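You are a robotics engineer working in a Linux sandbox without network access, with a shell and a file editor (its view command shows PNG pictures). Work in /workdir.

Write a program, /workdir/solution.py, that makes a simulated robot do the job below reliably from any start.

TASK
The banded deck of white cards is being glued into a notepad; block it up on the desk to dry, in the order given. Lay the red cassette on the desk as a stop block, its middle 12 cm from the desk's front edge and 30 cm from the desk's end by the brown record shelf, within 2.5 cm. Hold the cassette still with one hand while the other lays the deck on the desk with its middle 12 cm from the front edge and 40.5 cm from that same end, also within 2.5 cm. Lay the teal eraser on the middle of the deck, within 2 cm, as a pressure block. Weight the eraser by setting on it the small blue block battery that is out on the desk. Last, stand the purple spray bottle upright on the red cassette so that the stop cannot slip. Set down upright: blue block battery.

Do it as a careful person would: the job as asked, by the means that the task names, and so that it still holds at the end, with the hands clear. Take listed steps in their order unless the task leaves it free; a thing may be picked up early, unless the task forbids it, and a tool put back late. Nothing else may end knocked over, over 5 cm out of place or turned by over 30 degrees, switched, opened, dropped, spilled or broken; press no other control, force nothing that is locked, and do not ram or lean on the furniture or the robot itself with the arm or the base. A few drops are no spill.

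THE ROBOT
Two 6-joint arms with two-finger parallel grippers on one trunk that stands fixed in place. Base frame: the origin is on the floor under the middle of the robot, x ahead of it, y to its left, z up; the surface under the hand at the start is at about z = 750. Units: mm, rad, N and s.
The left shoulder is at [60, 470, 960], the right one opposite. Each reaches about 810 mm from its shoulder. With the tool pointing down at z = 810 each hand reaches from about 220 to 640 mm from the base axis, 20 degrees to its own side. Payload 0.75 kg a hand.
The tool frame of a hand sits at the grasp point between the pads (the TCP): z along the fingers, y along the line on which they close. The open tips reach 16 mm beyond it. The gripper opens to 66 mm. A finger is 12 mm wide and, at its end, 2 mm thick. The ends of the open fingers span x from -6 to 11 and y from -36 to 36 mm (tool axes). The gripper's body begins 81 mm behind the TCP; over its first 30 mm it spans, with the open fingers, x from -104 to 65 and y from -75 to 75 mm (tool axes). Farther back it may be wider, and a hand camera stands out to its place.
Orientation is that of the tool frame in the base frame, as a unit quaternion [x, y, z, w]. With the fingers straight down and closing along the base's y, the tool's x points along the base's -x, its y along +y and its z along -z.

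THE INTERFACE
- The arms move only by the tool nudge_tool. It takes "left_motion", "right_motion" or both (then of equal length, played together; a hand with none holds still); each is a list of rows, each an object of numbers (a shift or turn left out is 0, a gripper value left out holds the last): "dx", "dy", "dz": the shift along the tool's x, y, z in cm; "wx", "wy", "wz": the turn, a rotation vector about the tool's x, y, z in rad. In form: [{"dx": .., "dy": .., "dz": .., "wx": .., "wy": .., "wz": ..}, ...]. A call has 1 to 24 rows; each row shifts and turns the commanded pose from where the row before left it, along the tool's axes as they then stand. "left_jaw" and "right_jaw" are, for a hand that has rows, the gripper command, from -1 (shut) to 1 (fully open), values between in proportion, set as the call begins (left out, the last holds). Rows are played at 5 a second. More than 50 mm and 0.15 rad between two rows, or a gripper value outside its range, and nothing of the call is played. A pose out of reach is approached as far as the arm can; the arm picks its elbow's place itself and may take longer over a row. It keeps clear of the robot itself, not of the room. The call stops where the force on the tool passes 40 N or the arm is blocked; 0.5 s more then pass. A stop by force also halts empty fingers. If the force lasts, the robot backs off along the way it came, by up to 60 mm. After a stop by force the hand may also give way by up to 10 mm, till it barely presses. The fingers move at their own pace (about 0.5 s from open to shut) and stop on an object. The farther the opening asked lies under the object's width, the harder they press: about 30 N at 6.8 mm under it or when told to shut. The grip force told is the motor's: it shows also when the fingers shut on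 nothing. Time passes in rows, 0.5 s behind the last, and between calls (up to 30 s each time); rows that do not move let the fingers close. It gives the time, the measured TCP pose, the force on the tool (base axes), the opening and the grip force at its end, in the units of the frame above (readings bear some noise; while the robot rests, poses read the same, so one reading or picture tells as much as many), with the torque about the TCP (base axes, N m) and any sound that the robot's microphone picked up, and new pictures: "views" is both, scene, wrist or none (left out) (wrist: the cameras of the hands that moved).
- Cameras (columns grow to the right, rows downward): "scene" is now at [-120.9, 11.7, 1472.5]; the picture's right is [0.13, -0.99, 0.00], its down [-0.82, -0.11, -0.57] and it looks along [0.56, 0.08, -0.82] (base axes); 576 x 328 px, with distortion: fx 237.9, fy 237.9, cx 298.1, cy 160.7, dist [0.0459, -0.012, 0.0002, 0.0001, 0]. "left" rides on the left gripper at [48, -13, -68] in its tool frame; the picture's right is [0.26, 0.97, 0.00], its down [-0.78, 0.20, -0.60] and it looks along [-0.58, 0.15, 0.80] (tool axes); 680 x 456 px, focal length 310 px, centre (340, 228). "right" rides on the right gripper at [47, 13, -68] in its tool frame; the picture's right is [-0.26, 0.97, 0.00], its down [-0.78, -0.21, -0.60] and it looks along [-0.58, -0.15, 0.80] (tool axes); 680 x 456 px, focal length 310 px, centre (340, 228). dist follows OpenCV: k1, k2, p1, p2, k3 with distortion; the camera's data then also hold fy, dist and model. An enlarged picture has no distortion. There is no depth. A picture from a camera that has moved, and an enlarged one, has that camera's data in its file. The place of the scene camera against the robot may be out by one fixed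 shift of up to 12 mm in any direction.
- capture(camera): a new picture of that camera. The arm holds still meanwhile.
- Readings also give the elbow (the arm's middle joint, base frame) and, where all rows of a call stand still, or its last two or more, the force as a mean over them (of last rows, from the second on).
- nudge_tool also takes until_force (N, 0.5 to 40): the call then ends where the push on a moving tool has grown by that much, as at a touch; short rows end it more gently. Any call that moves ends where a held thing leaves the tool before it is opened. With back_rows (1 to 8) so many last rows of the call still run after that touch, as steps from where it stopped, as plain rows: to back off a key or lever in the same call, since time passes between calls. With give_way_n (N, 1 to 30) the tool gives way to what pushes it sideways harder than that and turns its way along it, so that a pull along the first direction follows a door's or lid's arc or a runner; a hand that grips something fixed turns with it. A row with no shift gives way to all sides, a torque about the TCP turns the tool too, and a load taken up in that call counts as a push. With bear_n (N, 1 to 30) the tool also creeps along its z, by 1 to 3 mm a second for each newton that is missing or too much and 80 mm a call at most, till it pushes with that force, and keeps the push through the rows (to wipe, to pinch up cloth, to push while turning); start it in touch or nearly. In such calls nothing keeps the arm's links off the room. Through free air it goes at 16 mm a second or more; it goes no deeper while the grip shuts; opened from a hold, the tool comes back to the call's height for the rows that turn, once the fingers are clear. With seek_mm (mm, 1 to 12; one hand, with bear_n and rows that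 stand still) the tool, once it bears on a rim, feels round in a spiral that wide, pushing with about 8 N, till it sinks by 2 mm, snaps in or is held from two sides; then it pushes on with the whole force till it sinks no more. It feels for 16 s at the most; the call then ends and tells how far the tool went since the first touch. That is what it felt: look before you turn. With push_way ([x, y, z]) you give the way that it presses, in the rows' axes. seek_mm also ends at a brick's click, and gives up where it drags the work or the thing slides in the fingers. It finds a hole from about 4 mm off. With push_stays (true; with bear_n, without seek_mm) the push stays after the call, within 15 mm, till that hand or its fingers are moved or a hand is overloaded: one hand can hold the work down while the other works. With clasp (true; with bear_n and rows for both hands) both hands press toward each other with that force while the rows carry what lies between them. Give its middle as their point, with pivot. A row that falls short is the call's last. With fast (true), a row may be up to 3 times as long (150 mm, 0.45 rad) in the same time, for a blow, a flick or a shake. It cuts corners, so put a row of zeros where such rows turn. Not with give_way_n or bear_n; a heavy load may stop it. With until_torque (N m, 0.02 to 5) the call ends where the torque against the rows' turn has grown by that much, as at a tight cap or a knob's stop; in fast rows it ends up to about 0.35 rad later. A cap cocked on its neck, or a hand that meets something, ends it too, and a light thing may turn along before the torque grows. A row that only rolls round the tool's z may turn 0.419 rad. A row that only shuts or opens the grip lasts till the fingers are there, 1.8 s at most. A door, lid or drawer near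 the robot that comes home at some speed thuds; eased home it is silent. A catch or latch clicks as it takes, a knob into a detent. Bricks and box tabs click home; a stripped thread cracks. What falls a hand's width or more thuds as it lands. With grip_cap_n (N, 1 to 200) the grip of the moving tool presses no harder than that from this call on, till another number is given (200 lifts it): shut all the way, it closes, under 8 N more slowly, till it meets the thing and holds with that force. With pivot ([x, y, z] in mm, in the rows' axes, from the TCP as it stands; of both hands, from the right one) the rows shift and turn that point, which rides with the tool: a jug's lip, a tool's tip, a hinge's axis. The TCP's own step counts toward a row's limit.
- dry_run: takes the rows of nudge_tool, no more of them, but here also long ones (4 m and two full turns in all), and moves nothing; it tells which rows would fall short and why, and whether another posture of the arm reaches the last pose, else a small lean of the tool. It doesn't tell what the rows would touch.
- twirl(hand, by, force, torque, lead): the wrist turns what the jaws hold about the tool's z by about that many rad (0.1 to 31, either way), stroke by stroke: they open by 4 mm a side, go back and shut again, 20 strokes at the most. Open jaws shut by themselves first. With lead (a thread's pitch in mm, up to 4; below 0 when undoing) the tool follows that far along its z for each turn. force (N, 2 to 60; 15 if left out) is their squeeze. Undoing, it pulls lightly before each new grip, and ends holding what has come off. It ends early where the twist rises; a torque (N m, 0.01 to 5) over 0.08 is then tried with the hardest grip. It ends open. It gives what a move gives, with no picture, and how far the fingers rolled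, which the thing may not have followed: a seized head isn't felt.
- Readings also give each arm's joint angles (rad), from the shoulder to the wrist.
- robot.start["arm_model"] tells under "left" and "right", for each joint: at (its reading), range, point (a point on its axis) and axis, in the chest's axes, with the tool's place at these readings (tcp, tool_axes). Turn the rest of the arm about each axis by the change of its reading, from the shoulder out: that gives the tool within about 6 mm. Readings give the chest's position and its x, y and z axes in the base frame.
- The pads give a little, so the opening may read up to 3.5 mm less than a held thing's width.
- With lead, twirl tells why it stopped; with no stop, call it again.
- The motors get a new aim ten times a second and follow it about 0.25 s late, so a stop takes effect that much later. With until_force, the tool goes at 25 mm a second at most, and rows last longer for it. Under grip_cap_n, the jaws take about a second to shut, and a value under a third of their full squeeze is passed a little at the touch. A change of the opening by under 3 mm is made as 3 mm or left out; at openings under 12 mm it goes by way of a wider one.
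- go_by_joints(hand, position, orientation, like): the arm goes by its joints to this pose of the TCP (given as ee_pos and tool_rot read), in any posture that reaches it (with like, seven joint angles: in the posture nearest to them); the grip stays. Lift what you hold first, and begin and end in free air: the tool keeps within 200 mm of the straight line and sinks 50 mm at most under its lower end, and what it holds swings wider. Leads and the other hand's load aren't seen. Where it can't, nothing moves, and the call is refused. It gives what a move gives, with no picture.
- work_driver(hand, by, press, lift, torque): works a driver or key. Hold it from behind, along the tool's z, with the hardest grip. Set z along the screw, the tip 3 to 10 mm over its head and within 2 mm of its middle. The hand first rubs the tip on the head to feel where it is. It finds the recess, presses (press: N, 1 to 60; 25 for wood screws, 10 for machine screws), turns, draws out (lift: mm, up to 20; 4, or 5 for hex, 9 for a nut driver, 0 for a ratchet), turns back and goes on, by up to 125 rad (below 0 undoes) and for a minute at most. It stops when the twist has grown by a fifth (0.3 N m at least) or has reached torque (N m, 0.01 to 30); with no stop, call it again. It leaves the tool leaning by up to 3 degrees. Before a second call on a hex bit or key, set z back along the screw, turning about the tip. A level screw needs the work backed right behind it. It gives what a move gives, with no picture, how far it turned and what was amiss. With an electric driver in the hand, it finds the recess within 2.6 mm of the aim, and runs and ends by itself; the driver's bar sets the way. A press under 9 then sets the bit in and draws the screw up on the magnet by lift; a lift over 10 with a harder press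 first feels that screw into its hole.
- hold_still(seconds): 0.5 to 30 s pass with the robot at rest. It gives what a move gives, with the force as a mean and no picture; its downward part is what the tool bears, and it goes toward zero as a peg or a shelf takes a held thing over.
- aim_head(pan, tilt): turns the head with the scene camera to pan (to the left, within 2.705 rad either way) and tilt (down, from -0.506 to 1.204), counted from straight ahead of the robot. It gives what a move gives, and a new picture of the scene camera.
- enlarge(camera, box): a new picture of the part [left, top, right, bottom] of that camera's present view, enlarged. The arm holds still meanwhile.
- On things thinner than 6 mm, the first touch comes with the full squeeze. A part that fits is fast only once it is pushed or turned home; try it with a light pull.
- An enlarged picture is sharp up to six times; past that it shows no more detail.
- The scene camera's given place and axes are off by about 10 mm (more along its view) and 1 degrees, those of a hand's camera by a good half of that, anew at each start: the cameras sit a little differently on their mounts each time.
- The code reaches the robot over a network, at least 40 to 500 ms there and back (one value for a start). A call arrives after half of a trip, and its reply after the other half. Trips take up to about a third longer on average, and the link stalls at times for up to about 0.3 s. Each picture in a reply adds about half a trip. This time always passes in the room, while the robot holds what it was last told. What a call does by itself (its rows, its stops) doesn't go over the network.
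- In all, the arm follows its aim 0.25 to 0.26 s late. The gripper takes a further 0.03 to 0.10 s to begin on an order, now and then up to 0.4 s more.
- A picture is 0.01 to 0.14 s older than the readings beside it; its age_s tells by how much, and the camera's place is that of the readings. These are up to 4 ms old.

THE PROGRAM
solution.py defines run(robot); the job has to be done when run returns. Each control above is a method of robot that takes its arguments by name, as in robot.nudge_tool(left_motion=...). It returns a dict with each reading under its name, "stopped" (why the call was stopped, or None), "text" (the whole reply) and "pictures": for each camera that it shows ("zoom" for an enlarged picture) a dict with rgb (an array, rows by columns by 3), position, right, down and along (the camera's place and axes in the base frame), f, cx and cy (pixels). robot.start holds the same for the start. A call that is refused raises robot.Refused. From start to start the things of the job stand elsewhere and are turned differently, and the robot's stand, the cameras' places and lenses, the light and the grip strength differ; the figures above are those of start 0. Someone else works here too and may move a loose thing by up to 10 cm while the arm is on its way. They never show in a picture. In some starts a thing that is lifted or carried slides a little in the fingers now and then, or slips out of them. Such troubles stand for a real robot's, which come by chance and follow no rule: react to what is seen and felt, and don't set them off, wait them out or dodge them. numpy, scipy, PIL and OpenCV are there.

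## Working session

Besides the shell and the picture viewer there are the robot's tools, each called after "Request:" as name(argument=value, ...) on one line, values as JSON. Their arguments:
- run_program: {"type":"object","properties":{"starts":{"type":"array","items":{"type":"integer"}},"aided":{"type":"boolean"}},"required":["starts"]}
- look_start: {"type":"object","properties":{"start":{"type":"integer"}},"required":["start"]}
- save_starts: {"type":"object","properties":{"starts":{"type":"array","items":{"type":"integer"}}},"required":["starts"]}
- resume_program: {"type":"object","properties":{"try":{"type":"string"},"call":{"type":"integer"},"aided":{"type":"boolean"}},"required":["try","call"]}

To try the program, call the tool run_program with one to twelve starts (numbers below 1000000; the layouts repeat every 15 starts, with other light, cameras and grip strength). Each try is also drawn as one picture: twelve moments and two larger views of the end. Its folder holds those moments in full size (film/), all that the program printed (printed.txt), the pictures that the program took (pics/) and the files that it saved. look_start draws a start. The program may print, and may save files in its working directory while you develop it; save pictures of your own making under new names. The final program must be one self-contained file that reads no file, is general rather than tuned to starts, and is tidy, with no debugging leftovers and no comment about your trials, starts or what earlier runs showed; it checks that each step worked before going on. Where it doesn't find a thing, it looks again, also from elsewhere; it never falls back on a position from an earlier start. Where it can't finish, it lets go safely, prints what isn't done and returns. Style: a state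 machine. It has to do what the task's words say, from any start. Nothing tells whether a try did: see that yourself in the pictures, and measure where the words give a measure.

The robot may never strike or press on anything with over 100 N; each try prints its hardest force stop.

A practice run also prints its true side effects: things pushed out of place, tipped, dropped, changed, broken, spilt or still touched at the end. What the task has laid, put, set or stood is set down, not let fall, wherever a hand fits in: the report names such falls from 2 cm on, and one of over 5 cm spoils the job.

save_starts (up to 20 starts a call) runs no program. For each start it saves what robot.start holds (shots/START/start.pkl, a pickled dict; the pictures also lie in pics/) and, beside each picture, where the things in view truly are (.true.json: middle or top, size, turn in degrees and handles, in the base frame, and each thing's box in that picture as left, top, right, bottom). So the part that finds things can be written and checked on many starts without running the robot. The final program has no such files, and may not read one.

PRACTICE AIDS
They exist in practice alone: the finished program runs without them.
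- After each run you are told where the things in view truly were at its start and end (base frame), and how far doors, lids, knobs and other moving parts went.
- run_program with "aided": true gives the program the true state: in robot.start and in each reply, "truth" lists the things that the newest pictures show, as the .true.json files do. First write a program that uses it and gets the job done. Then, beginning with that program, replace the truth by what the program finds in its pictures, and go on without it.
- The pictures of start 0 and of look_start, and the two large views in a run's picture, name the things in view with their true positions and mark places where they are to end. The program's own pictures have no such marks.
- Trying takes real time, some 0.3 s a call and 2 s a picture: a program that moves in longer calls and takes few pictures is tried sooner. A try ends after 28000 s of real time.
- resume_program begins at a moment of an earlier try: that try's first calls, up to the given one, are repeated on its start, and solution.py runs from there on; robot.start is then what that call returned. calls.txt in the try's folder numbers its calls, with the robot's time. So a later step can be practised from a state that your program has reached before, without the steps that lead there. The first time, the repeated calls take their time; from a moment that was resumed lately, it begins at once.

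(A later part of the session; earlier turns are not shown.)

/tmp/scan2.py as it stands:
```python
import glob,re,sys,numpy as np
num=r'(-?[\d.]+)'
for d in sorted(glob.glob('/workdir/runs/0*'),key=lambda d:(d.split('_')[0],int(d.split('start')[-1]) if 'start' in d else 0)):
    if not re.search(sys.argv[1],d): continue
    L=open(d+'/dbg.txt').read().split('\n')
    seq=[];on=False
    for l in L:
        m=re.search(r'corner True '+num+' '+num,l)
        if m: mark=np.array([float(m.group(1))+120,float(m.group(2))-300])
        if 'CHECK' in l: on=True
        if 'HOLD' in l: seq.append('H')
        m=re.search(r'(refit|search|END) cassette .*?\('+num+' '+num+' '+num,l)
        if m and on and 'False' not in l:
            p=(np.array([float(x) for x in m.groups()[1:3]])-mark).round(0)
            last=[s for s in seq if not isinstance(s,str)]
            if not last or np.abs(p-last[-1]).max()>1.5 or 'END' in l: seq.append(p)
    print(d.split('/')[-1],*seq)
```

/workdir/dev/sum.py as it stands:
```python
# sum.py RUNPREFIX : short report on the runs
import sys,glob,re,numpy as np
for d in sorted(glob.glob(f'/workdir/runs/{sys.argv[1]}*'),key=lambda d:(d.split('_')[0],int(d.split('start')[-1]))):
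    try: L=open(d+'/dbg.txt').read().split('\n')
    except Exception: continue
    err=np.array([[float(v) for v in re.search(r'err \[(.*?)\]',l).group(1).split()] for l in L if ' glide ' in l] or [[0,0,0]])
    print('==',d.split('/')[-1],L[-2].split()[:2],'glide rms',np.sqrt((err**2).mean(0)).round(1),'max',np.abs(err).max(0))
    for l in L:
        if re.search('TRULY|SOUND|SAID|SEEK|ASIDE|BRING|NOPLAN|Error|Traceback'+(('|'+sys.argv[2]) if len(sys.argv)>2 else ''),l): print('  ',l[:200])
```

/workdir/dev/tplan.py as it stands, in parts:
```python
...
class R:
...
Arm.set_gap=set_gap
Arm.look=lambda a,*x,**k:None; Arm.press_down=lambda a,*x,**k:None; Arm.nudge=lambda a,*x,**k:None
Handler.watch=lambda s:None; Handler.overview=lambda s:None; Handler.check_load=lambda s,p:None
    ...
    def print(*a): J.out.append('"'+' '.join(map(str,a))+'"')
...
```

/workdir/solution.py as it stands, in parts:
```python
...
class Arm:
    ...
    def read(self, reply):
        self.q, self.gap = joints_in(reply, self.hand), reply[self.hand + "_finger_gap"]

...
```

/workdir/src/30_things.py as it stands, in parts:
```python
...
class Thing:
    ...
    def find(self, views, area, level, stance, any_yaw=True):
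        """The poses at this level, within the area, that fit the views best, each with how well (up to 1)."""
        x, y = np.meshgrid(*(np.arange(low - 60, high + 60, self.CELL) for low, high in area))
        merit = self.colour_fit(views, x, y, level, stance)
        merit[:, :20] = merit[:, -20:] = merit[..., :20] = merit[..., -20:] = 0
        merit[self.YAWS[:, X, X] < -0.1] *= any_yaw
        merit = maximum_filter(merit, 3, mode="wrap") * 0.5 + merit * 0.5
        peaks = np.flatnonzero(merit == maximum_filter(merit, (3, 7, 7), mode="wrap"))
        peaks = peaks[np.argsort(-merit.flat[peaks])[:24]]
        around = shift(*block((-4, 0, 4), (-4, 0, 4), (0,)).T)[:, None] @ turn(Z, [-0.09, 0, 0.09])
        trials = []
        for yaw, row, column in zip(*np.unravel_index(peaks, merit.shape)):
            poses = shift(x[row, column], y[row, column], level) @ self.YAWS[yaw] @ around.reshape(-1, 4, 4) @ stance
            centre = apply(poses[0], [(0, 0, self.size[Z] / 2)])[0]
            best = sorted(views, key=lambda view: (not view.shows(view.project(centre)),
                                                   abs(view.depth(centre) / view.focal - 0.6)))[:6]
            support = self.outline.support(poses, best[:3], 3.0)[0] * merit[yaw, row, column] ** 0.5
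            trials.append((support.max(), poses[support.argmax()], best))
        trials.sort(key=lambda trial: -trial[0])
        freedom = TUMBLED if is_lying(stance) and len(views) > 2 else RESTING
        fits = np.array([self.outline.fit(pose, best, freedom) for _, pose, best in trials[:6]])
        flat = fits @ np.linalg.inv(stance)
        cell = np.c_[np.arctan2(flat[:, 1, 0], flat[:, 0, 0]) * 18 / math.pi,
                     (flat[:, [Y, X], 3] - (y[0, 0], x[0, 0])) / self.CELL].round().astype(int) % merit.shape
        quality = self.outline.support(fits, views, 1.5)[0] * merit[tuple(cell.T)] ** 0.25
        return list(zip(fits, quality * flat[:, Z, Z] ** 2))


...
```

Request:
run_program(starts=[118,119,120,121,122,123])

```text
start 118: the program ran to its end; ended at 526 s after 222 calls; force stops 0; side effects: none; picture: runs/023_start118/film.png
truly, at the start (base frame, mm): cassette middle [277.0, 150.0, 755.0], turned -90.0 degrees; desk front top [345.0, -700.0, 750.0], turned -90.0 degrees; banded card deck middle [258.0, -129.0, 755.0], turned -90.0 degrees; eraser middle [418.0, -121.0, 756.0], turned -90.0 degrees; block battery middle [395.0, 64.0, 774.0], turned 44.0 degrees; desk cleaner bottle middle [422.0, 246.0, 862.0], turned -175.0 degrees; card reader middle [585.0, -100.0, 763.0], turned -90.0 degrees; memory card middle [556.0, -9.0, 751.0], turned -80.0 degrees; crumpled paper ball middle [551.0, 291.0, 770.0], turned -90.0 degrees; memory card middle [566.0, 38.0, 751.0], turned -105.0 degrees; usb dock middle [600.0, -220.0, 764.0], turned -90.0 degrees; reader cord middle [633.0, -167.0, 754.0]; mobile phone middle [620.0, 200.0, 754.0], turned -84.0 degrees; usb stick middle [555.0, -334.0, 754.0],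 turned -20.0 degrees; usb stick middle [597.0, -320.0, 754.0], turned -12.0 degrees
truly, at the end (base frame, mm): cassette middle [317.0, 52.0, 755.0], turned -90.0 degrees; desk front top [345.0, -700.0, 750.0], turned -90.0 degrees; banded card deck middle [319.0, -54.0, 755.0], turned -90.0 degrees; eraser middle [320.0, -53.0, 767.0], turned -89.0 degrees; block battery middle [320.0, -52.0, 797.0], turned 90.0 degrees; desk cleaner bottle middle [314.0, 62.0, 872.0], turned -90.0 degrees; desk cleaner bottle trigger middle [314.0, 93.0, 940.0], turned to -0.0 degrees (shut 0.0, open 20.0); pitch wheel middle [555.0, -565.0, 790.0], turned to -0.0 degrees (shut -40.0, open 40.0); volume slider middle [555.0, -627.0, 813.0], slid to 22.0 (shut 0.0, open 44.0); modulation wheel middle [556.0, -595.0, 790.0], turned to -0.0 degrees (shut 0.0, open 80.0)
truly, parts that move: pitch wheel turns from -40 (shut) to 40 (open) degrees: -0 at the start, -0 to -0 on the way, -0 at the end; modulation wheel turns from 0 (shut) to 80 (open) degrees: -0 at the start, -0 to -0 on the way, -0 at the end; desk cleaner bottle trigger turns from 0 (shut) to 20 (open) degrees: -0 at the start, -0 to -0 on the way, -0 at the end; tape rewind key slides from 0 (shut) to 2 (open) mm: -0 at the start, -0 to -0 on the way, -0 at the end; tape play key slides from 0 (shut) to 2 (open) mm: -0 at the start, -0 to -0 on the way, -0 at the end; volume slider slides from 0 (shut) to 44 (open) mm: 22 at the start, 22 to 22 on the way, 22 at the end; microphone switch turns from -10 (shut) to 10 (open) degrees: -10 at the start, -10 to -10 on the way, -10 at the end; tape forward key slides from 0 (shut) to 2 (open) mm: -0 at the start, -0 to -0 on the way, -0 at the end
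done
t 525.6 calls 222 views 69 cpu 30

start 119: the program ran to its end; ended at 573 s after 278 calls; force stops 0; side effects: none; picture: runs/023_start119/film.png
truly, at the start (base frame, mm): cassette middle [283.0, 110.0, 755.0], turned -90.0 degrees; desk front top [345.0, -700.0, 750.0], turned -90.0 degrees; banded card deck middle [286.0, -175.0, 755.0], turned -90.0 degrees; eraser middle [422.0, -107.0, 756.0], turned -90.0 degrees; block battery middle [449.0, 19.0, 774.0], turned 115.0 degrees; desk cleaner bottle middle [476.0, 175.0, 862.0], turned 94.0 degrees; desk cleaner bottle trigger middle [477.0, 144.0, 930.0], turned to -0.0 degrees (shut 0.0, open 20.0); crumpled paper ball middle [551.0, 291.0, 770.0], turned -90.0 degrees; memory card middle [566.0, 38.0, 751.0], turned -105.0 degrees; memory card middle [556.0, -9.0, 751.0], turned -80.0 degrees; card reader middle [585.0, -100.0, 763.0], turned -90.0 degrees; mobile phone middle [620.0, 200.0, 754.0], turned -84.0 degrees; usb dock middle [600.0, -220.0, 764.0], turned -90.0 degrees; cassette middle [670.0, 70.0, 755.0], turned -82.0 degrees; reader cord middle [633.0, -167.0, 754.0]; usb stick middle [555.0, -334.0, 754.0], turned -20.0 degrees
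truly, at the end (base frame, mm): cassette middle [318.0, 47.0, 755.0], turned -89.0 degrees; desk front top [345.0, -700.0, 750.0], turned -90.0 degrees; banded card deck middle [318.0, -59.0, 755.0], turned -90.0 degrees; eraser middle [318.0, -57.0, 767.0], turned -90.0 degrees; block battery middle [319.0, -61.0, 797.0], turned 92.0 degrees; desk cleaner bottle middle [315.0, 39.0, 872.0], turned 91.0 degrees; pitch wheel middle [555.0, -565.0, 790.0], turned to -0.0 degrees (shut -40.0, open 40.0); modulation wheel middle [556.0, -595.0, 790.0], turned to -0.0 degrees (shut 0.0, open 80.0)
truly, parts that move: desk cleaner bottle trigger turns from 0 (shut) to 20 (open) degrees: -0 at the start, -0 to -0 on the way, -0 at the end; pitch wheel turns from -40 (shut) to 40 (open) degrees: -0 at the start, -0 to -0 on the way, -0 at the end; modulation wheel turns from 0 (shut) to 80 (open) degrees: -0 at the start, -0 to -0 on the way, -0 at the end; tape rewind key slides from 0 (shut) to 2 (open) mm: -0 at the start, -0 to -0 on the way, -0 at the end; tape play key slides from 0 (shut) to 2 (open) mm: -0 at the start, -0 to -0 on the way, -0 at the end; tape forward key slides from 0 (shut) to 2 (open) mm: -0 at the start, -0 to -0 on the way, -0 at the end; tape stop key slides from 0 (shut) to 2 (open) mm: -0 at the start, -0 to -0 on the way, -0 at the end; microphone switch turns from -10 (shut) to 10 (open) degrees: -10 at the start, -10 to -10 on the way, -10 at the end
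CARRY: stopped in row 10 (right hand): the held thing left the tool; the commanded pose is now the measured one
done
t 572.9 calls 278 views 87 cpu 42

start 120: the program ran to its end; ended at 476 s after 219 calls; force stops 0; side effects: none; picture: runs/023_start120/film.png
truly, at the start (base frame, mm): cassette middle [261.0, 133.0, 755.0], turned -90.0 degrees; desk front top [345.0, -700.0, 750.0], turned -90.0 degrees; banded card deck middle [268.0, -119.0, 755.0], turned -90.0 degrees; eraser middle [336.0, -198.0, 756.0], turned -90.0 degrees; block battery middle [476.0, -23.0, 774.0], turned 59.0 degrees; desk cleaner bottle middle [369.0, 183.0, 862.0], turned 48.0 degrees; desk cleaner bottle trigger middle [349.0, 160.0, 930.0], turned to -0.0 degrees (shut 0.0, open 20.0); memory card middle [566.0, 38.0, 751.0], turned -105.0 degrees; crumpled paper ball middle [551.0, 291.0, 770.0], turned -90.0 degrees; memory card middle [556.0, -9.0, 751.0], turned -80.0 degrees; mobile phone middle [620.0, 200.0, 754.0], turned -84.0 degrees; card reader middle [585.0, -100.0, 763.0], turned -90.0 degrees; cassette middle [670.0, 70.0, 755.0], turned -82.0 degrees
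truly, at the end (base frame, mm): cassette middle [319.0, 49.0, 755.0], turned -88.0 degrees; desk front top [345.0, -700.0, 750.0], turned -90.0 degrees; banded card deck middle [320.0, -63.0, 755.0], turned -89.0 degrees; eraser middle [320.0, -58.0, 767.0], turned -88.0 degrees; block battery middle [321.0, -57.0, 797.0], turned 90.0 degrees; desk cleaner bottle middle [320.0, 40.0, 872.0], turned 93.0 degrees; pitch wheel middle [555.0, -565.0, 790.0], turned to -0.0 degrees (shut -40.0, open 40.0); modulation wheel middle [556.0, -595.0, 790.0], turned to -0.0 degrees (shut 0.0, open 80.0)
truly, parts that move: desk cleaner bottle trigger turns from 0 (shut) to 20 (open) degrees: -0 at the start, -0 to -0 on the way, -0 at the end; pitch wheel turns from -40 (shut) to 40 (open) degrees: -0 at the start, -0 to -0 on the way, -0 at the end; volume slider slides from 0 (shut) to 44 (open) mm: 22 at the start, 22 to 22 on the way, 22 at the end; modulation wheel turns from 0 (shut) to 80 (open) degrees: -0 at the start, -0 to -0 on the way, -0 at the end; tape rewind key slides from 0 (shut) to 2 (open) mm: -0 at the start, -0 to -0 on the way, -0 at the end; tape play key slides from 0 (shut) to 2 (open) mm: -0 at the start, -0 to -0 on the way, -0 at the end; tape forward key slides from 0 (shut) to 2 (open) mm: -0 at the start, -0 to -0 on the way, -0 at the end; microphone switch turns from -10 (shut) to 10 (open) degrees: -10 at the start, -10 to -10 on the way, -10 at the end
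done
t 475.2 calls 219 views 71 cpu 35

start 121: the program ran to its end; ended at 532 s after 269 calls; force stops 0; side effects: none; picture: runs/023_start121/film.png
truly, at the start (base frame, mm): cassette middle [404.0, 250.0, 755.0], turned -90.0 degrees; desk front top [445.0, -650.0, 750.0], turned -90.0 degrees; banded card deck middle [423.0, -129.0, 755.0], turned -90.0 degrees; eraser middle [540.0, -113.0, 756.0], turned -90.0 degrees; block battery middle [555.0, 55.0, 774.0], turned -166.0 degrees; desk cleaner bottle middle [568.0, 208.0, 862.0], turned 117.0 degrees; desk cleaner bottle trigger middle [582.0, 181.0, 930.0], turned to -0.0 degrees (shut 0.0, open 20.0); crumpled paper ball middle [651.0, 341.0, 770.0], turned -90.0 degrees; mobile phone middle [720.0, 250.0, 754.0], turned -84.0 degrees; memory card middle [666.0, 88.0, 751.0], turned -105.0 degrees; memory card middle [656.0, 41.0, 751.0], turned -80.0 degrees; card reader middle [685.0, -50.0, 763.0], turned -90.0 degrees
truly, at the end (base frame, mm): cassette middle [418.0, 98.0, 755.0], turned -89.0 degrees; desk front top [445.0, -650.0, 750.0], turned -90.0 degrees; banded card deck middle [415.0, -10.0, 755.0], turned -90.0 degrees; eraser middle [418.0, -8.0, 767.0], turned -91.0 degrees; block battery middle [417.0, -7.0, 797.0], turned -93.0 degrees; desk cleaner bottle middle [416.0, 91.0, 872.0], turned 91.0 degrees
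truly, parts that move: desk cleaner bottle trigger turns from 0 (shut) to 20 (open) degrees: -0 at the start, -0 to -0 on the way, -0 at the end; top drawer unit drawer slides from 0 (shut) to 455 (open) mm: 0 at the start, 0 to 0 on the way, 0 at the end; tape rewind key slides from 0 (shut) to 2 (open) mm: -0 at the start, -0 to -0 on the way, -0 at the end; tape play key slides from 0 (shut) to 2 (open) mm: -0 at the start, -0 to -0 on the way, -0 at the end; pitch wheel turns from -40 (shut) to 40 (open) degrees: -0 at the start, -0 to -0 on the way, -0 at the end; modulation wheel turns from 0 (shut) to 80 (open) degrees: -0 at the start, -0 to -0 on the way, -0 at the end; volume slider slides from 0 (shut) to 44 (open) mm: 22 at the start, 22 to 22 on the way, 22 at the end; octave down button slides from 0 (shut) to 2 (open) mm: -0 at the start, -0 to -0 on the way, -0 at the end
done
t 531.7 calls 269 views 84 cpu 34

start 122: the program ran to its end; ended at 585 s after 265 calls; force stops 0; side effects: none; picture: runs/023_start122/film.png
truly, at the start (base frame, mm): cassette middle [374.0, 153.0, 755.0], turned -90.0 degrees; desk front top [445.0, -750.0, 750.0], turned -90.0 degrees; banded card deck middle [352.0, -179.0, 755.0], turned -90.0 degrees; eraser middle [505.0, -286.0, 756.0], turned -90.0 degrees; block battery middle [510.0, -74.0, 774.0], turned -170.0 degrees; desk cleaner bottle middle [488.0, 131.0, 862.0], turned -58.0 degrees; desk cleaner bottle trigger middle [471.0, 157.0, 930.0], turned to -0.0 degrees (shut 0.0, open 20.0)
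truly, at the end (base frame, mm): cassette middle [415.0, -1.0, 755.0], turned 90.0 degrees; desk front top [445.0, -750.0, 750.0], turned -90.0 degrees; banded card deck middle [416.0, -108.0, 755.0], turned -90.0 degrees; eraser middle [417.0, -106.0, 767.0], turned -90.0 degrees; block battery middle [419.0, -106.0, 797.0], turned -90.0 degrees; desk cleaner bottle middle [416.0, 8.0, 872.0], turned -90.0 degrees
truly, parts that move: desk cleaner bottle trigger turns from 0 (shut) to 20 (open) degrees: -0 at the start, -0 to -0 on the way, -0 at the end; top drawer unit drawer slides from 0 (shut) to 455 (open) mm: 0 at the start, 0 to 0 on the way, 0 at the end; tape rewind key slides from 0 (shut) to 2 (open) mm: -0 at the start, -0 to -0 on the way, -0 at the end; tape eject key slides from 0 (shut) to 2 (open) mm: -0 at the start, -0 to -0 on the way, -0 at the end; tape play key slides from 0 (shut) to 2 (open) mm: -0 at the start, -0 to -0 on the way, -0 at the end; tape forward key slides from 0 (shut) to 2 (open) mm: -0 at the start, -0 to -0 on the way, -0 at the end
done
t 585.0 calls 265 views 85 cpu 32

start 123: the program ran to its end; ended at 492 s after 219 calls; force stops 0; side effects: none; picture: runs/023_start123/film.png
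truly, at the start (base frame, mm): cassette middle [332.0, 147.0, 755.0], turned -90.0 degrees; desk front top [395.0, -700.0, 750.0], turned -90.0 degrees; banded card deck middle [304.0, -210.0, 755.0], turned -90.0 degrees; eraser middle [474.0, -163.0, 756.0], turned -90.0 degrees; block battery middle [478.0, 57.0, 774.0], turned 88.0 degrees; desk cleaner bottle middle [433.0, 228.0, 862.0], turned -48.0 degrees; desk cleaner bottle trigger middle [413.0, 251.0, 930.0], turned to -0.0 degrees (shut 0.0, open 20.0); card reader middle [635.0, -100.0, 763.0], turned -90.0 degrees; memory card middle [606.0, -9.0, 751.0], turned -80.0 degrees; usb dock middle [650.0, -220.0, 764.0], turned -90.0 degrees; memory card middle [616.0, 38.0, 751.0], turned -105.0 degrees; usb stick middle [605.0, -334.0, 754.0], turned -20.0 degrees
truly, at the end (base frame, mm): cassette middle [370.0, 50.0, 755.0], turned -90.0 degrees; desk front top [395.0, -700.0, 750.0], turned -90.0 degrees; banded card deck middle [366.0, -58.0, 755.0], turned -90.0 degrees; eraser middle [366.0, -55.0, 767.0], turned -90.0 degrees; block battery middle [369.0, -55.0, 797.0], turned 90.0 degrees; desk cleaner bottle middle [369.0, 57.0, 872.0], turned -90.0 degrees; desk cleaner bottle trigger middle [369.0, 88.0, 940.0], turned to -0.0 degrees (shut 0.0, open 20.0)
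truly, parts that move: desk cleaner bottle trigger turns from 0 (shut) to 20 (open) degrees: -0 at the start, -0 to -0 on the way, -0 at the end; top drawer unit drawer slides from 0 (shut) to 455 (open) mm: 0 at the start, 0 to 0 on the way, 0 at the end; tape play key slides from 0 (shut) to 2 (open) mm: -0 at the start, -0 to -0 on the way, -0 at the end; tape rewind key slides from 0 (shut) to 2 (open) mm: -0 at the start, -0 to -0 on the way, -0 at the end; tape forward key slides from 0 (shut) to 2 (open) mm: -0 at the start, -0 to -0 on the way, -0 at the end; pitch wheel turns from -40 (shut) to 40 (open) degrees: -0 at the start, -0 to -0 on the way, -0 at the end; microphone switch turns from -10 (shut) to 10 (open) degrees: -10 at the start, -10 to -10 on the way, -10 at the end; tape eject key slides from 0 (shut) to 2 (open) mm: -0 at the start, -0 to -0 on the way, -0 at the end
done
t 491.2 calls 219 views 71 cpu 34
```

```bash
cd /workdir && python3 /tmp/scan2.py '023_'; python3 /tmp/scan.py '023_'; python3 dev/sum.py 023 | grep -v "SAID done\|SAID t " | cut -c1-150; for r in runs/023_*; do grep -B2 -A1 " held " $r/dbg.txt | grep -v view | cut -c1-170; done
```

```text
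023_start118 [-1.  0.] H [-1.  0.]
023_start119 [ 1. -2.] H H [ 1. -4.] [ 1. -2.] [-0. -3.]
023_start120 [ 1. -2.] H [ 7. -8.] [ 4. -6.] [ 3. -4.] [ 4. -5.]
023_start121 [ 2. -2.] H [ 4. -1.] [ 3. -3.] [ 3. -3.]
023_start122 [-42. 153.] [-1. -2.] H [-2. -0.] [-0. -1.] [-0. -1.]
023_start123 [0. 0.] H [ 1. -2.] [ 4. -1.] [ 4. -1.]
023_start118 [0. 0.] ['lean 0.0 g0 dz 1.4 tip-deck 2.7 -> 2.7']
023_start119 [0. 0.] ['lean 0.0 g0 dz 3.3 tip-deck 1.9 -> 1.9']
023_start120 [0. 0.] ['lean 0.0 g0 dz 1.7 tip-deck 3.8 -> 3.3']
023_start121 [0. 0.] ['lean 20.0 g0 dz -0.7 tip-deck 7.5 -> 4.7']
023_start122 [0. 0.] ['lean 10.0 g0 dz 0.1 tip-deck 6.3 -> 6.3']
023_start123 [0. 0.] ['lean 0.0 g0 dz 1.0 tip-deck 1.9 -> -0.1']
== 023_start118 ['525.6', '#222'] glide rms [1.2 1.5 2.5] max [ 3.3  4.5 10.5]
== 023_start119 ['572.9', '#278'] glide rms [1.1 1.3 1.9] max [2.3 3.7 5.7]
    261.8 #105 SAID CARRY: stopped in row 10 (right hand): the held thing left the tool; the commanded pose is now the measured one
    288.0 #118 SEEK deck
    480.4 #225 SEEK battery
== 023_start120 ['475.2', '#219'] glide rms [1.1 1.3 2.5] max [2.6 4.7 9.5]
== 023_start121 ['531.7', '#269'] glide rms [1.4 1.4 2.7] max [3.8 3.2 8.3]
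    328.5 #155 NOPLAN battery
    328.5 #155 PUT_ASIDE bottle
== 023_start122 ['585.0', '#265'] glide rms [1.2 0.9 3.1] max [ 4.7  3.3 13. ]
    163.9 #55 NOPLAN cassette
    163.9 #55 NOPLAN cassette
    163.9 #55 NOPLAN cassette
    163.9 #55 NOPLAN cassette
    163.9 #55 PUT_ASIDE bottle
== 023_start123 ['491.2', '#219'] glide rms [1.2 1.3 3.1] max [ 3.6  3.3 11.9]
 274.0 #93   glide left (315.8 82.9 777.8 y-89.4 t20.0) err [ 1.3 -1.5  0.3] [0.4 0.4 0.1] dq [ 1.  1. -1.  4. -9. -5.] F [-0.3, 0.6, 4.8] gap 30.0
 276.4 #94   held left (317.3 80.4 777.2 y-89.4 t21.2) F [2.8, -2.8, 8.6] gap 30.1
 276.4 #94 refit cassette [30] True (316.8 50.1 752.6 y-89.7 t0.0)  sup 0.83 shown 0.49
 230.8 #89   glide left (316.5 81.3 779.2 y-90.1 t20.0) err [ 2.1 -1.6  1.2] [ 0.3 -0.   0.3] dq [  1.   1.  -9. -14.   2.  10.] F [-6.3, 9.3, 5.8] gap 30.0
 233.0 #90   held left (319.5 77.2 777.2 y-90.5 t21.2) F [2.5, -4.1, 10.1] gap 30.1
 233.0 #90 refit cassette [30] True (316.6 48.0 752.9 y-89.8 t0.0)  sup 0.81 shown 0.44
--
 258.5 #104 load deck [ 0.6 -0.4 -0.2  0.   0.  -0.2] (275.4 -175.2 773.0 y-90.4 t0.2)  gap 56.9
 261.8 #105 STOPPED stopped in row 10 (right hand): the held thing left the tool; the commanded pose is now the measured one
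 261.8 #105 SAID CARRY: stopped in row 10 (right hand): the held thing left the tool; the commanded pose is now the measured one
 261.8 #105 RECOVER
--
 333.2 #138   glide left (315.9 82.9 777.3 y-89.6 t30.0) err [ 1.3 -1.2  0.8] [0.3 0.  0.3] dq [ 2. -0. -4. -7. -4.  3.] F [3.5, -1.1, 5.3] gap 30.0
 335.4 #139   held left (317.1 80.3 777.5 y-90.1 t31.0) F [1.0, -1.3, 9.9] gap 30.1
 335.4 #139 refit cassette [43] True (317.1 45.6 753.8 y-89.6 t0.0)  sup 0.81 shown 0.43
 250.2 #91   glide left (321.3 68.7 780.7 y151.2 t40.1) err [ 0.3 -0.6  0.8] [ 0.2 -0.1  0.1] dq [-1. -1. -1. -4. -2.  1.] F [-4.8, 7.4, 6.7] gap 29.9
 252.6 #92   held left (322.8 66.1 781.8 y151.7 t40.9) F [-2.2, 1.1, 10.1] gap 29.9
 252.6 #92 refit cassette [30] True (329.0 40.1 755.5 y-88.5 t0.2)  sup 0.58 shown 0.67
 224.7 #92   glide left (416.7 128.3 769.6 y-89.7 t20.0) err [-0.6  0.3 -1.5] [-0.3 -0.4  0.5] dq [ 1.  5. -5. -8.  7. -1.] F [-3.6, 3.7, 5.5] gap 30.0
 226.8 #93   held left (417.6 128.0 768.3 y-90.1 t20.3) F [3.7, -1.1, 8.9] gap 30.1
 226.8 #93 refit cassette [31] True (417.8 95.0 743.8 y-89.5 t0.0)  sup 0.77 shown 0.34
 308.4 #122   glide left (414.6 32.0 777.1 y-90.1 t20.0) err [ 1.8 -0.9  1.7] [0.4 0.3 0. ] dq [-1. -2. -1.  1. -6. -1.] F [2.4, -3.2, 5.6] gap 29.9
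 310.8 #123   held left (416.4 31.3 776.0 y-89.8 t21.0) F [8.2, -8.4, 10.3] gap 30.1
 310.8 #123 refit cassette [40] True (415.6 -1.4 751.3 y90.2 t0.0)  sup 0.83 shown 0.50
 237.7 #85   glide left (360.7 73.0 779.5 y149.9 t40.0) err [ 0.2 -0.5  1.3] [ 0.4 -0.1 -0.2] dq [ -2.  -4.   2. -14.  -6.  14.] F [-7.2, 10.8, 9.1] gap 30.0
 240.1 #86   held left (362.2 70.9 780.7 y150.3 t40.9) F [-2.0, 1.9, 9.6] gap 30.0
 240.1 #86 refit cassette [30] True (368.4 45.0 754.2 y-90.2 t0.1)  sup 0.45 shown 0.69
```

```bash
cd /workdir && cat dev/show.py | head -40; rm -f view/w.png; python3 dev/show.py 023_start120 29:cassette 30:cassette && cp view/w.png view/w1.png; rm -f view/w.png; python3 dev/show.py 023_start121 30:cassette 31:cassette; grep -n "refit cassette" runs/023_start120/dbg.txt runs/023_start121/dbg.txt | cut -c1-150
```

```text
# show.py RUN i j:thing ...   pictures with the last fit that used them
exec(open('/workdir/dev/load.py').read())
L,K,V=run_log(sys.argv[1]); ims=[]
for a in sys.argv[2:]:
    i,_,n=a.partition(':'); i=int(i)
    f=[f for f in L['fits'] if i in f[2] and (not n or f[1].startswith(n))]
    ims.append(full(V[i],BY[f[-1][1]],f[-1][3]) if f else full(V[i]))
cv2.imwrite('view/w.png',grid(ims,min(3,len(ims)))[...,::-1])
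runs/023_start120/dbg.txt:66: 193.0 #59 refit cassette [21] True (269.6 128.4 751.8 y-90.6 t0.0)  sup 0.89 shown 0.93
runs/023_start120/dbg.txt:69: 196.3 #61 refit cassette [22] True (270.7 128.0 752.6 y-90.6 t0.0)  sup 0.88 shown 0.93
runs/023_start120/dbg.txt:70: 196.3 #61 refit cassette [21, 22] True (270.6 128.2 752.7 y-90.7 t0.0)  sup 0.93 shown 1.86
runs/023_start120/dbg.txt:96: 233.5 #82 refit cassette [25, 26] True (326.3 43.5 751.6 y-89.0 t0.0)  sup 0.92 shown 1.91
runs/023_start120/dbg.txt:103: 241.8 #86 refit cassette [28] True (331.7 37.2 752.2 y-88.3 t0.1)  sup 0.79 shown 1.00
runs/023_start120/dbg.txt:106: 245.0 #88 refit cassette [29] True (329.4 38.6 753.6 y-88.5 t0.1)  sup 0.68 shown 0.85
runs/023_start120/dbg.txt:107: 245.0 #88 refit cassette [28, 29] True (328.4 41.1 754.3 y-88.8 t0.2)  sup 0.82 shown 1.87
runs/023_start120/dbg.txt:113: 252.6 #92 refit cassette [30] True (329.0 40.1 755.5 y-88.5 t0.2)  sup 0.58 shown 0.67
runs/023_start120/dbg.txt:135: 280.0 #106 refit cassette [34] False (329.0 40.1 755.5 y-88.5 t0.2)  sup 0.00 shown 0.00
runs/023_start120/dbg.txt:139: 283.7 #108 refit cassette [35] False (329.0 40.1 755.5 y-88.5 t0.2)  sup 0.00 shown 0.00
runs/023_start120/dbg.txt:272: 445.0 #200 refit cassette [62] False (329.0 40.1 755.5 y-88.5 t0.2)  sup 0.20 shown 0.02
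runs/023_start120/dbg.txt:279: 449.8 #204 refit cassette [65] False (329.0 40.1 755.5 y-88.5 t0.2)  sup 0.00 shown 0.00
runs/023_start121/dbg.txt:68: 170.8 #57 refit cassette [21] True (403.3 246.9 745.2 y-89.9 t0.0)  sup 0.91 shown 1.00
runs/023_start121/dbg.txt:71: 174.0 #59 refit cassette [22] True (403.1 246.6 745.9 y-90.0 t0.0)  sup 0.87 shown 0.72
runs/023_start121/dbg.txt:72: 174.0 #59 refit cassette [21, 22] True (403.2 246.8 745.7 y-89.9 t0.0)  sup 0.94 shown 1.72
runs/023_start121/dbg.txt:101: 210.8 #82 refit cassette [26, 27] True (417.3 95.2 744.0 y-89.2 t0.0)  sup 0.94 shown 1.74
runs/023_start121/dbg.txt:108: 215.3 #86 refit cassette [29] True (416.8 95.5 743.7 y-89.6 t0.0)  sup 0.89 shown 0.79
runs/023_start121/dbg.txt:111: 218.5 #88 refit cassette [30] True (417.0 96.0 743.7 y-89.7 t0.0)  sup 0.83 shown 0.53
runs/023_start121/dbg.txt:112: 218.5 #88 refit cassette [29, 30] True (416.9 95.9 743.7 y-89.7 t0.0)  sup 0.92 shown 1.32
runs/023_start121/dbg.txt:119: 226.8 #93 refit cassette [31] True (417.8 95.0 743.8 y-89.5 t0.0)  sup 0.77 shown 0.34
runs/023_start121/dbg.txt:146: 257.2 #110 refit cassette [36] True (418.9 95.6 744.5 y-89.7 t0.0)  sup 0.68 shown 0.48
runs/023_start121/dbg.txt:527: 502.1 #251 refit cassette [76] True (418.3 94.2 744.7 y-89.5 t0.0)  sup 0.68 shown 0.26
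runs/023_start121/dbg.txt:532: 510.8 #255 refit cassette [78] False (418.3 94.2 744.7 y-89.5 t0.0)  sup 0.00 shown 0.00
```

```bash
cd /workdir && for d in runs/0*; do f=$d/dbg.txt; [ -f $f ] || continue; awk -v d=$(basename $d) '/ PLAN /{t=$4} /SAID .*(left the tool|slipped out)/{print d, t}' $f; done | tr '\n' ';'; echo; ls -d runs/0* | wc -l; sed -i 's/Arm.press_down=lambda a,\*x,\*\*k:None;/Arm.press_down=Arm.hold_down=lambda a,*x,**k:None;/' dev/tplan.py; grep -n "SEEK battery" -B14 -A8 runs/023_start119/dbg.txt | cut -c1-160
```

```text
010_start12 cassette;010_start25 deck;010_start29 deck;011_start36 battery;014_start40 cassette;014_start40 bottle;014_start40 deck;014_start40 bottle;015_start35 battery;016_start50 battery;018_start63 bottle;019_start73 cassette;019_start81 deck;020_start86 cassette;020_start86 cassette;021_start100 deck;021_start104 deck;022_start109 deck;022_start111 deck;023_start119 deck;
121
293- 468.2 #217   glide left (316.1 -61.4 817.6 y91.0 t10.0) err [ 0.9 -1.   1.2] [-0.2 -0.3 -0.1] dq [-0. -1. -1. -1. -4.  2.] F [4.2, -6.0, 5.4] gap 16.3
294- 469.9 #218   pressed left (316.7 -64.1 815.6 y91.1 t10.7) F [5.9, -9.9, 10.1] gap 16.3
295- 472.1 #220   gap left 50 50.4 (315.5 -63.4 814.1 y90.8 t10.5)
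296- 475.0 #221   glide left (315.2 -54.6 861.3 y90.8 t10.5) err [ 1.  -1.5  4.5] [-0.4 -0.7 -0.1] dq [-0. -9.  2. -0. -8.  3.] F [11.3, -24.3, -3.2] gap 50.4
297- 475.0 #221 CHECK
298- 476.4 #222   gap left 66.0 66.0 (316.5 -55.9 865.8 y90.9 t11.2)
299- 477.4 #223   view 64 left
300- 479.4 #224   glide left (315.9 -13.5 893.9 y91.3 t10.0) err [-0.8 -0.8 -1.9] [0.2 0.2 0.2] dq [ 2.  6. -4.  1.  2. -2.] F [10.9, -21.9, -2.6] gap 66.0
301- 480.4 #225   view 65 left
302- 480.4 #225 refit battery [64, 65] False (317.0 -61.3 777.3 y91.3 t0.0)  sup 0.33 shown 2.00
303- 480.4 #225     find battery (316.0 -60.2 777.3 y95.5 t0.0) 0.35
304- 480.4 #225 trace battery [64, 65] False (317.0 -61.3 777.3 y91.3 t0.0)  sup 0.33 shown 2.00
305- 480.4 #225 refit battery [65] False (317.0 -61.3 777.3 y91.3 t0.0)  sup 0.16 shown 1.00
306- 480.4 #225 trace battery [65] False (317.0 -61.3 777.3 y91.3 t0.0)  sup 0.16 shown 1.00
307: 480.4 #225 SEEK battery
308- 487.6 #227   travel left (200.0 420.0 1100.0 y151.4 t0.0) err [-1.3  2.2  0.7] q [ 0.33 -0.69  2.03  0.01  1.78 -0.21] gap 66.0
309- 492.6 #229   view 66 right
310- 500.6 #232   view 67 right
311- 505.2 #234   view 68 right
312- 505.2 #234     find battery (321.8 -64.8 753.8 y47.9 t0.0) 0.47
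313- 505.2 #234     find battery (351.5 -86.9 760.8 y-117.7 t88.8) 0.38
314- 505.2 #234     find battery (314.3 -53.8 768.1 y-112.1 t86.8) 0.39
315- 505.2 #234     find battery (321.8 -65.4 763.6 y89.0 t0.0) 0.54
```

```bash
cd /workdir && sed -i 's/\btrials\b/guesses/g; s/lambda trial: -trial\[0\]/lambda guess: -guess[0]/' src/30_things.py && rm -rf dev/src_v024 && cp -r src dev/src_v024 && dev/build.sh && awk 'length>120{print FILENAME": "FNR}' solution.py; grep -n -i "trial\|debug\|truth\|open(\|pickle\|TODO\|start [0-9]\|import " solution.py; timeout 200 python3 dev/tplan.py 0 0 2>&1 | grep -c '"done"'; python3 - <<'EOF'
import ast,re
src=open('/workdir/solution.py').read(); tree=ast.parse(src)
names=[n.name for n in ast.walk(tree) if isinstance(n,(ast.FunctionDef,ast.ClassDef))]
names+=[t.id for n in tree.body if isinstance(n,ast.Assign) for t in ast.walk(n.targets[0]) if isinstance(t,ast.Name)]
names+=[a.asname or a.name for n in tree.body if isinstance(n,(ast.Import,ast.ImportFrom)) for a in n.names]
print('unused:',[n for n in set(names) if len(re.findall(r'\b'+n+r'\b',src))<2])
EOF
tail -5 solution.py
```

```text
1839 lines
5:import copy
6:import itertools
7:import math
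8:from dataclasses import dataclass, replace
9:from enum import Enum, auto
10:from functools import cached_property
12:import cv2
13:import numpy as np
14:from scipy.ndimage import maximum_filter
15:from scipy.optimize import least_squares
16:from scipy.spatial import ConvexHull
17:from scipy.spatial.transform import Rotation
15
unused: []
        print("not done:", ", ".join(thing.name for thing in THINGS if not self.desk.in_place(thing)))


def run(robot):
    Job(robot).run()
```

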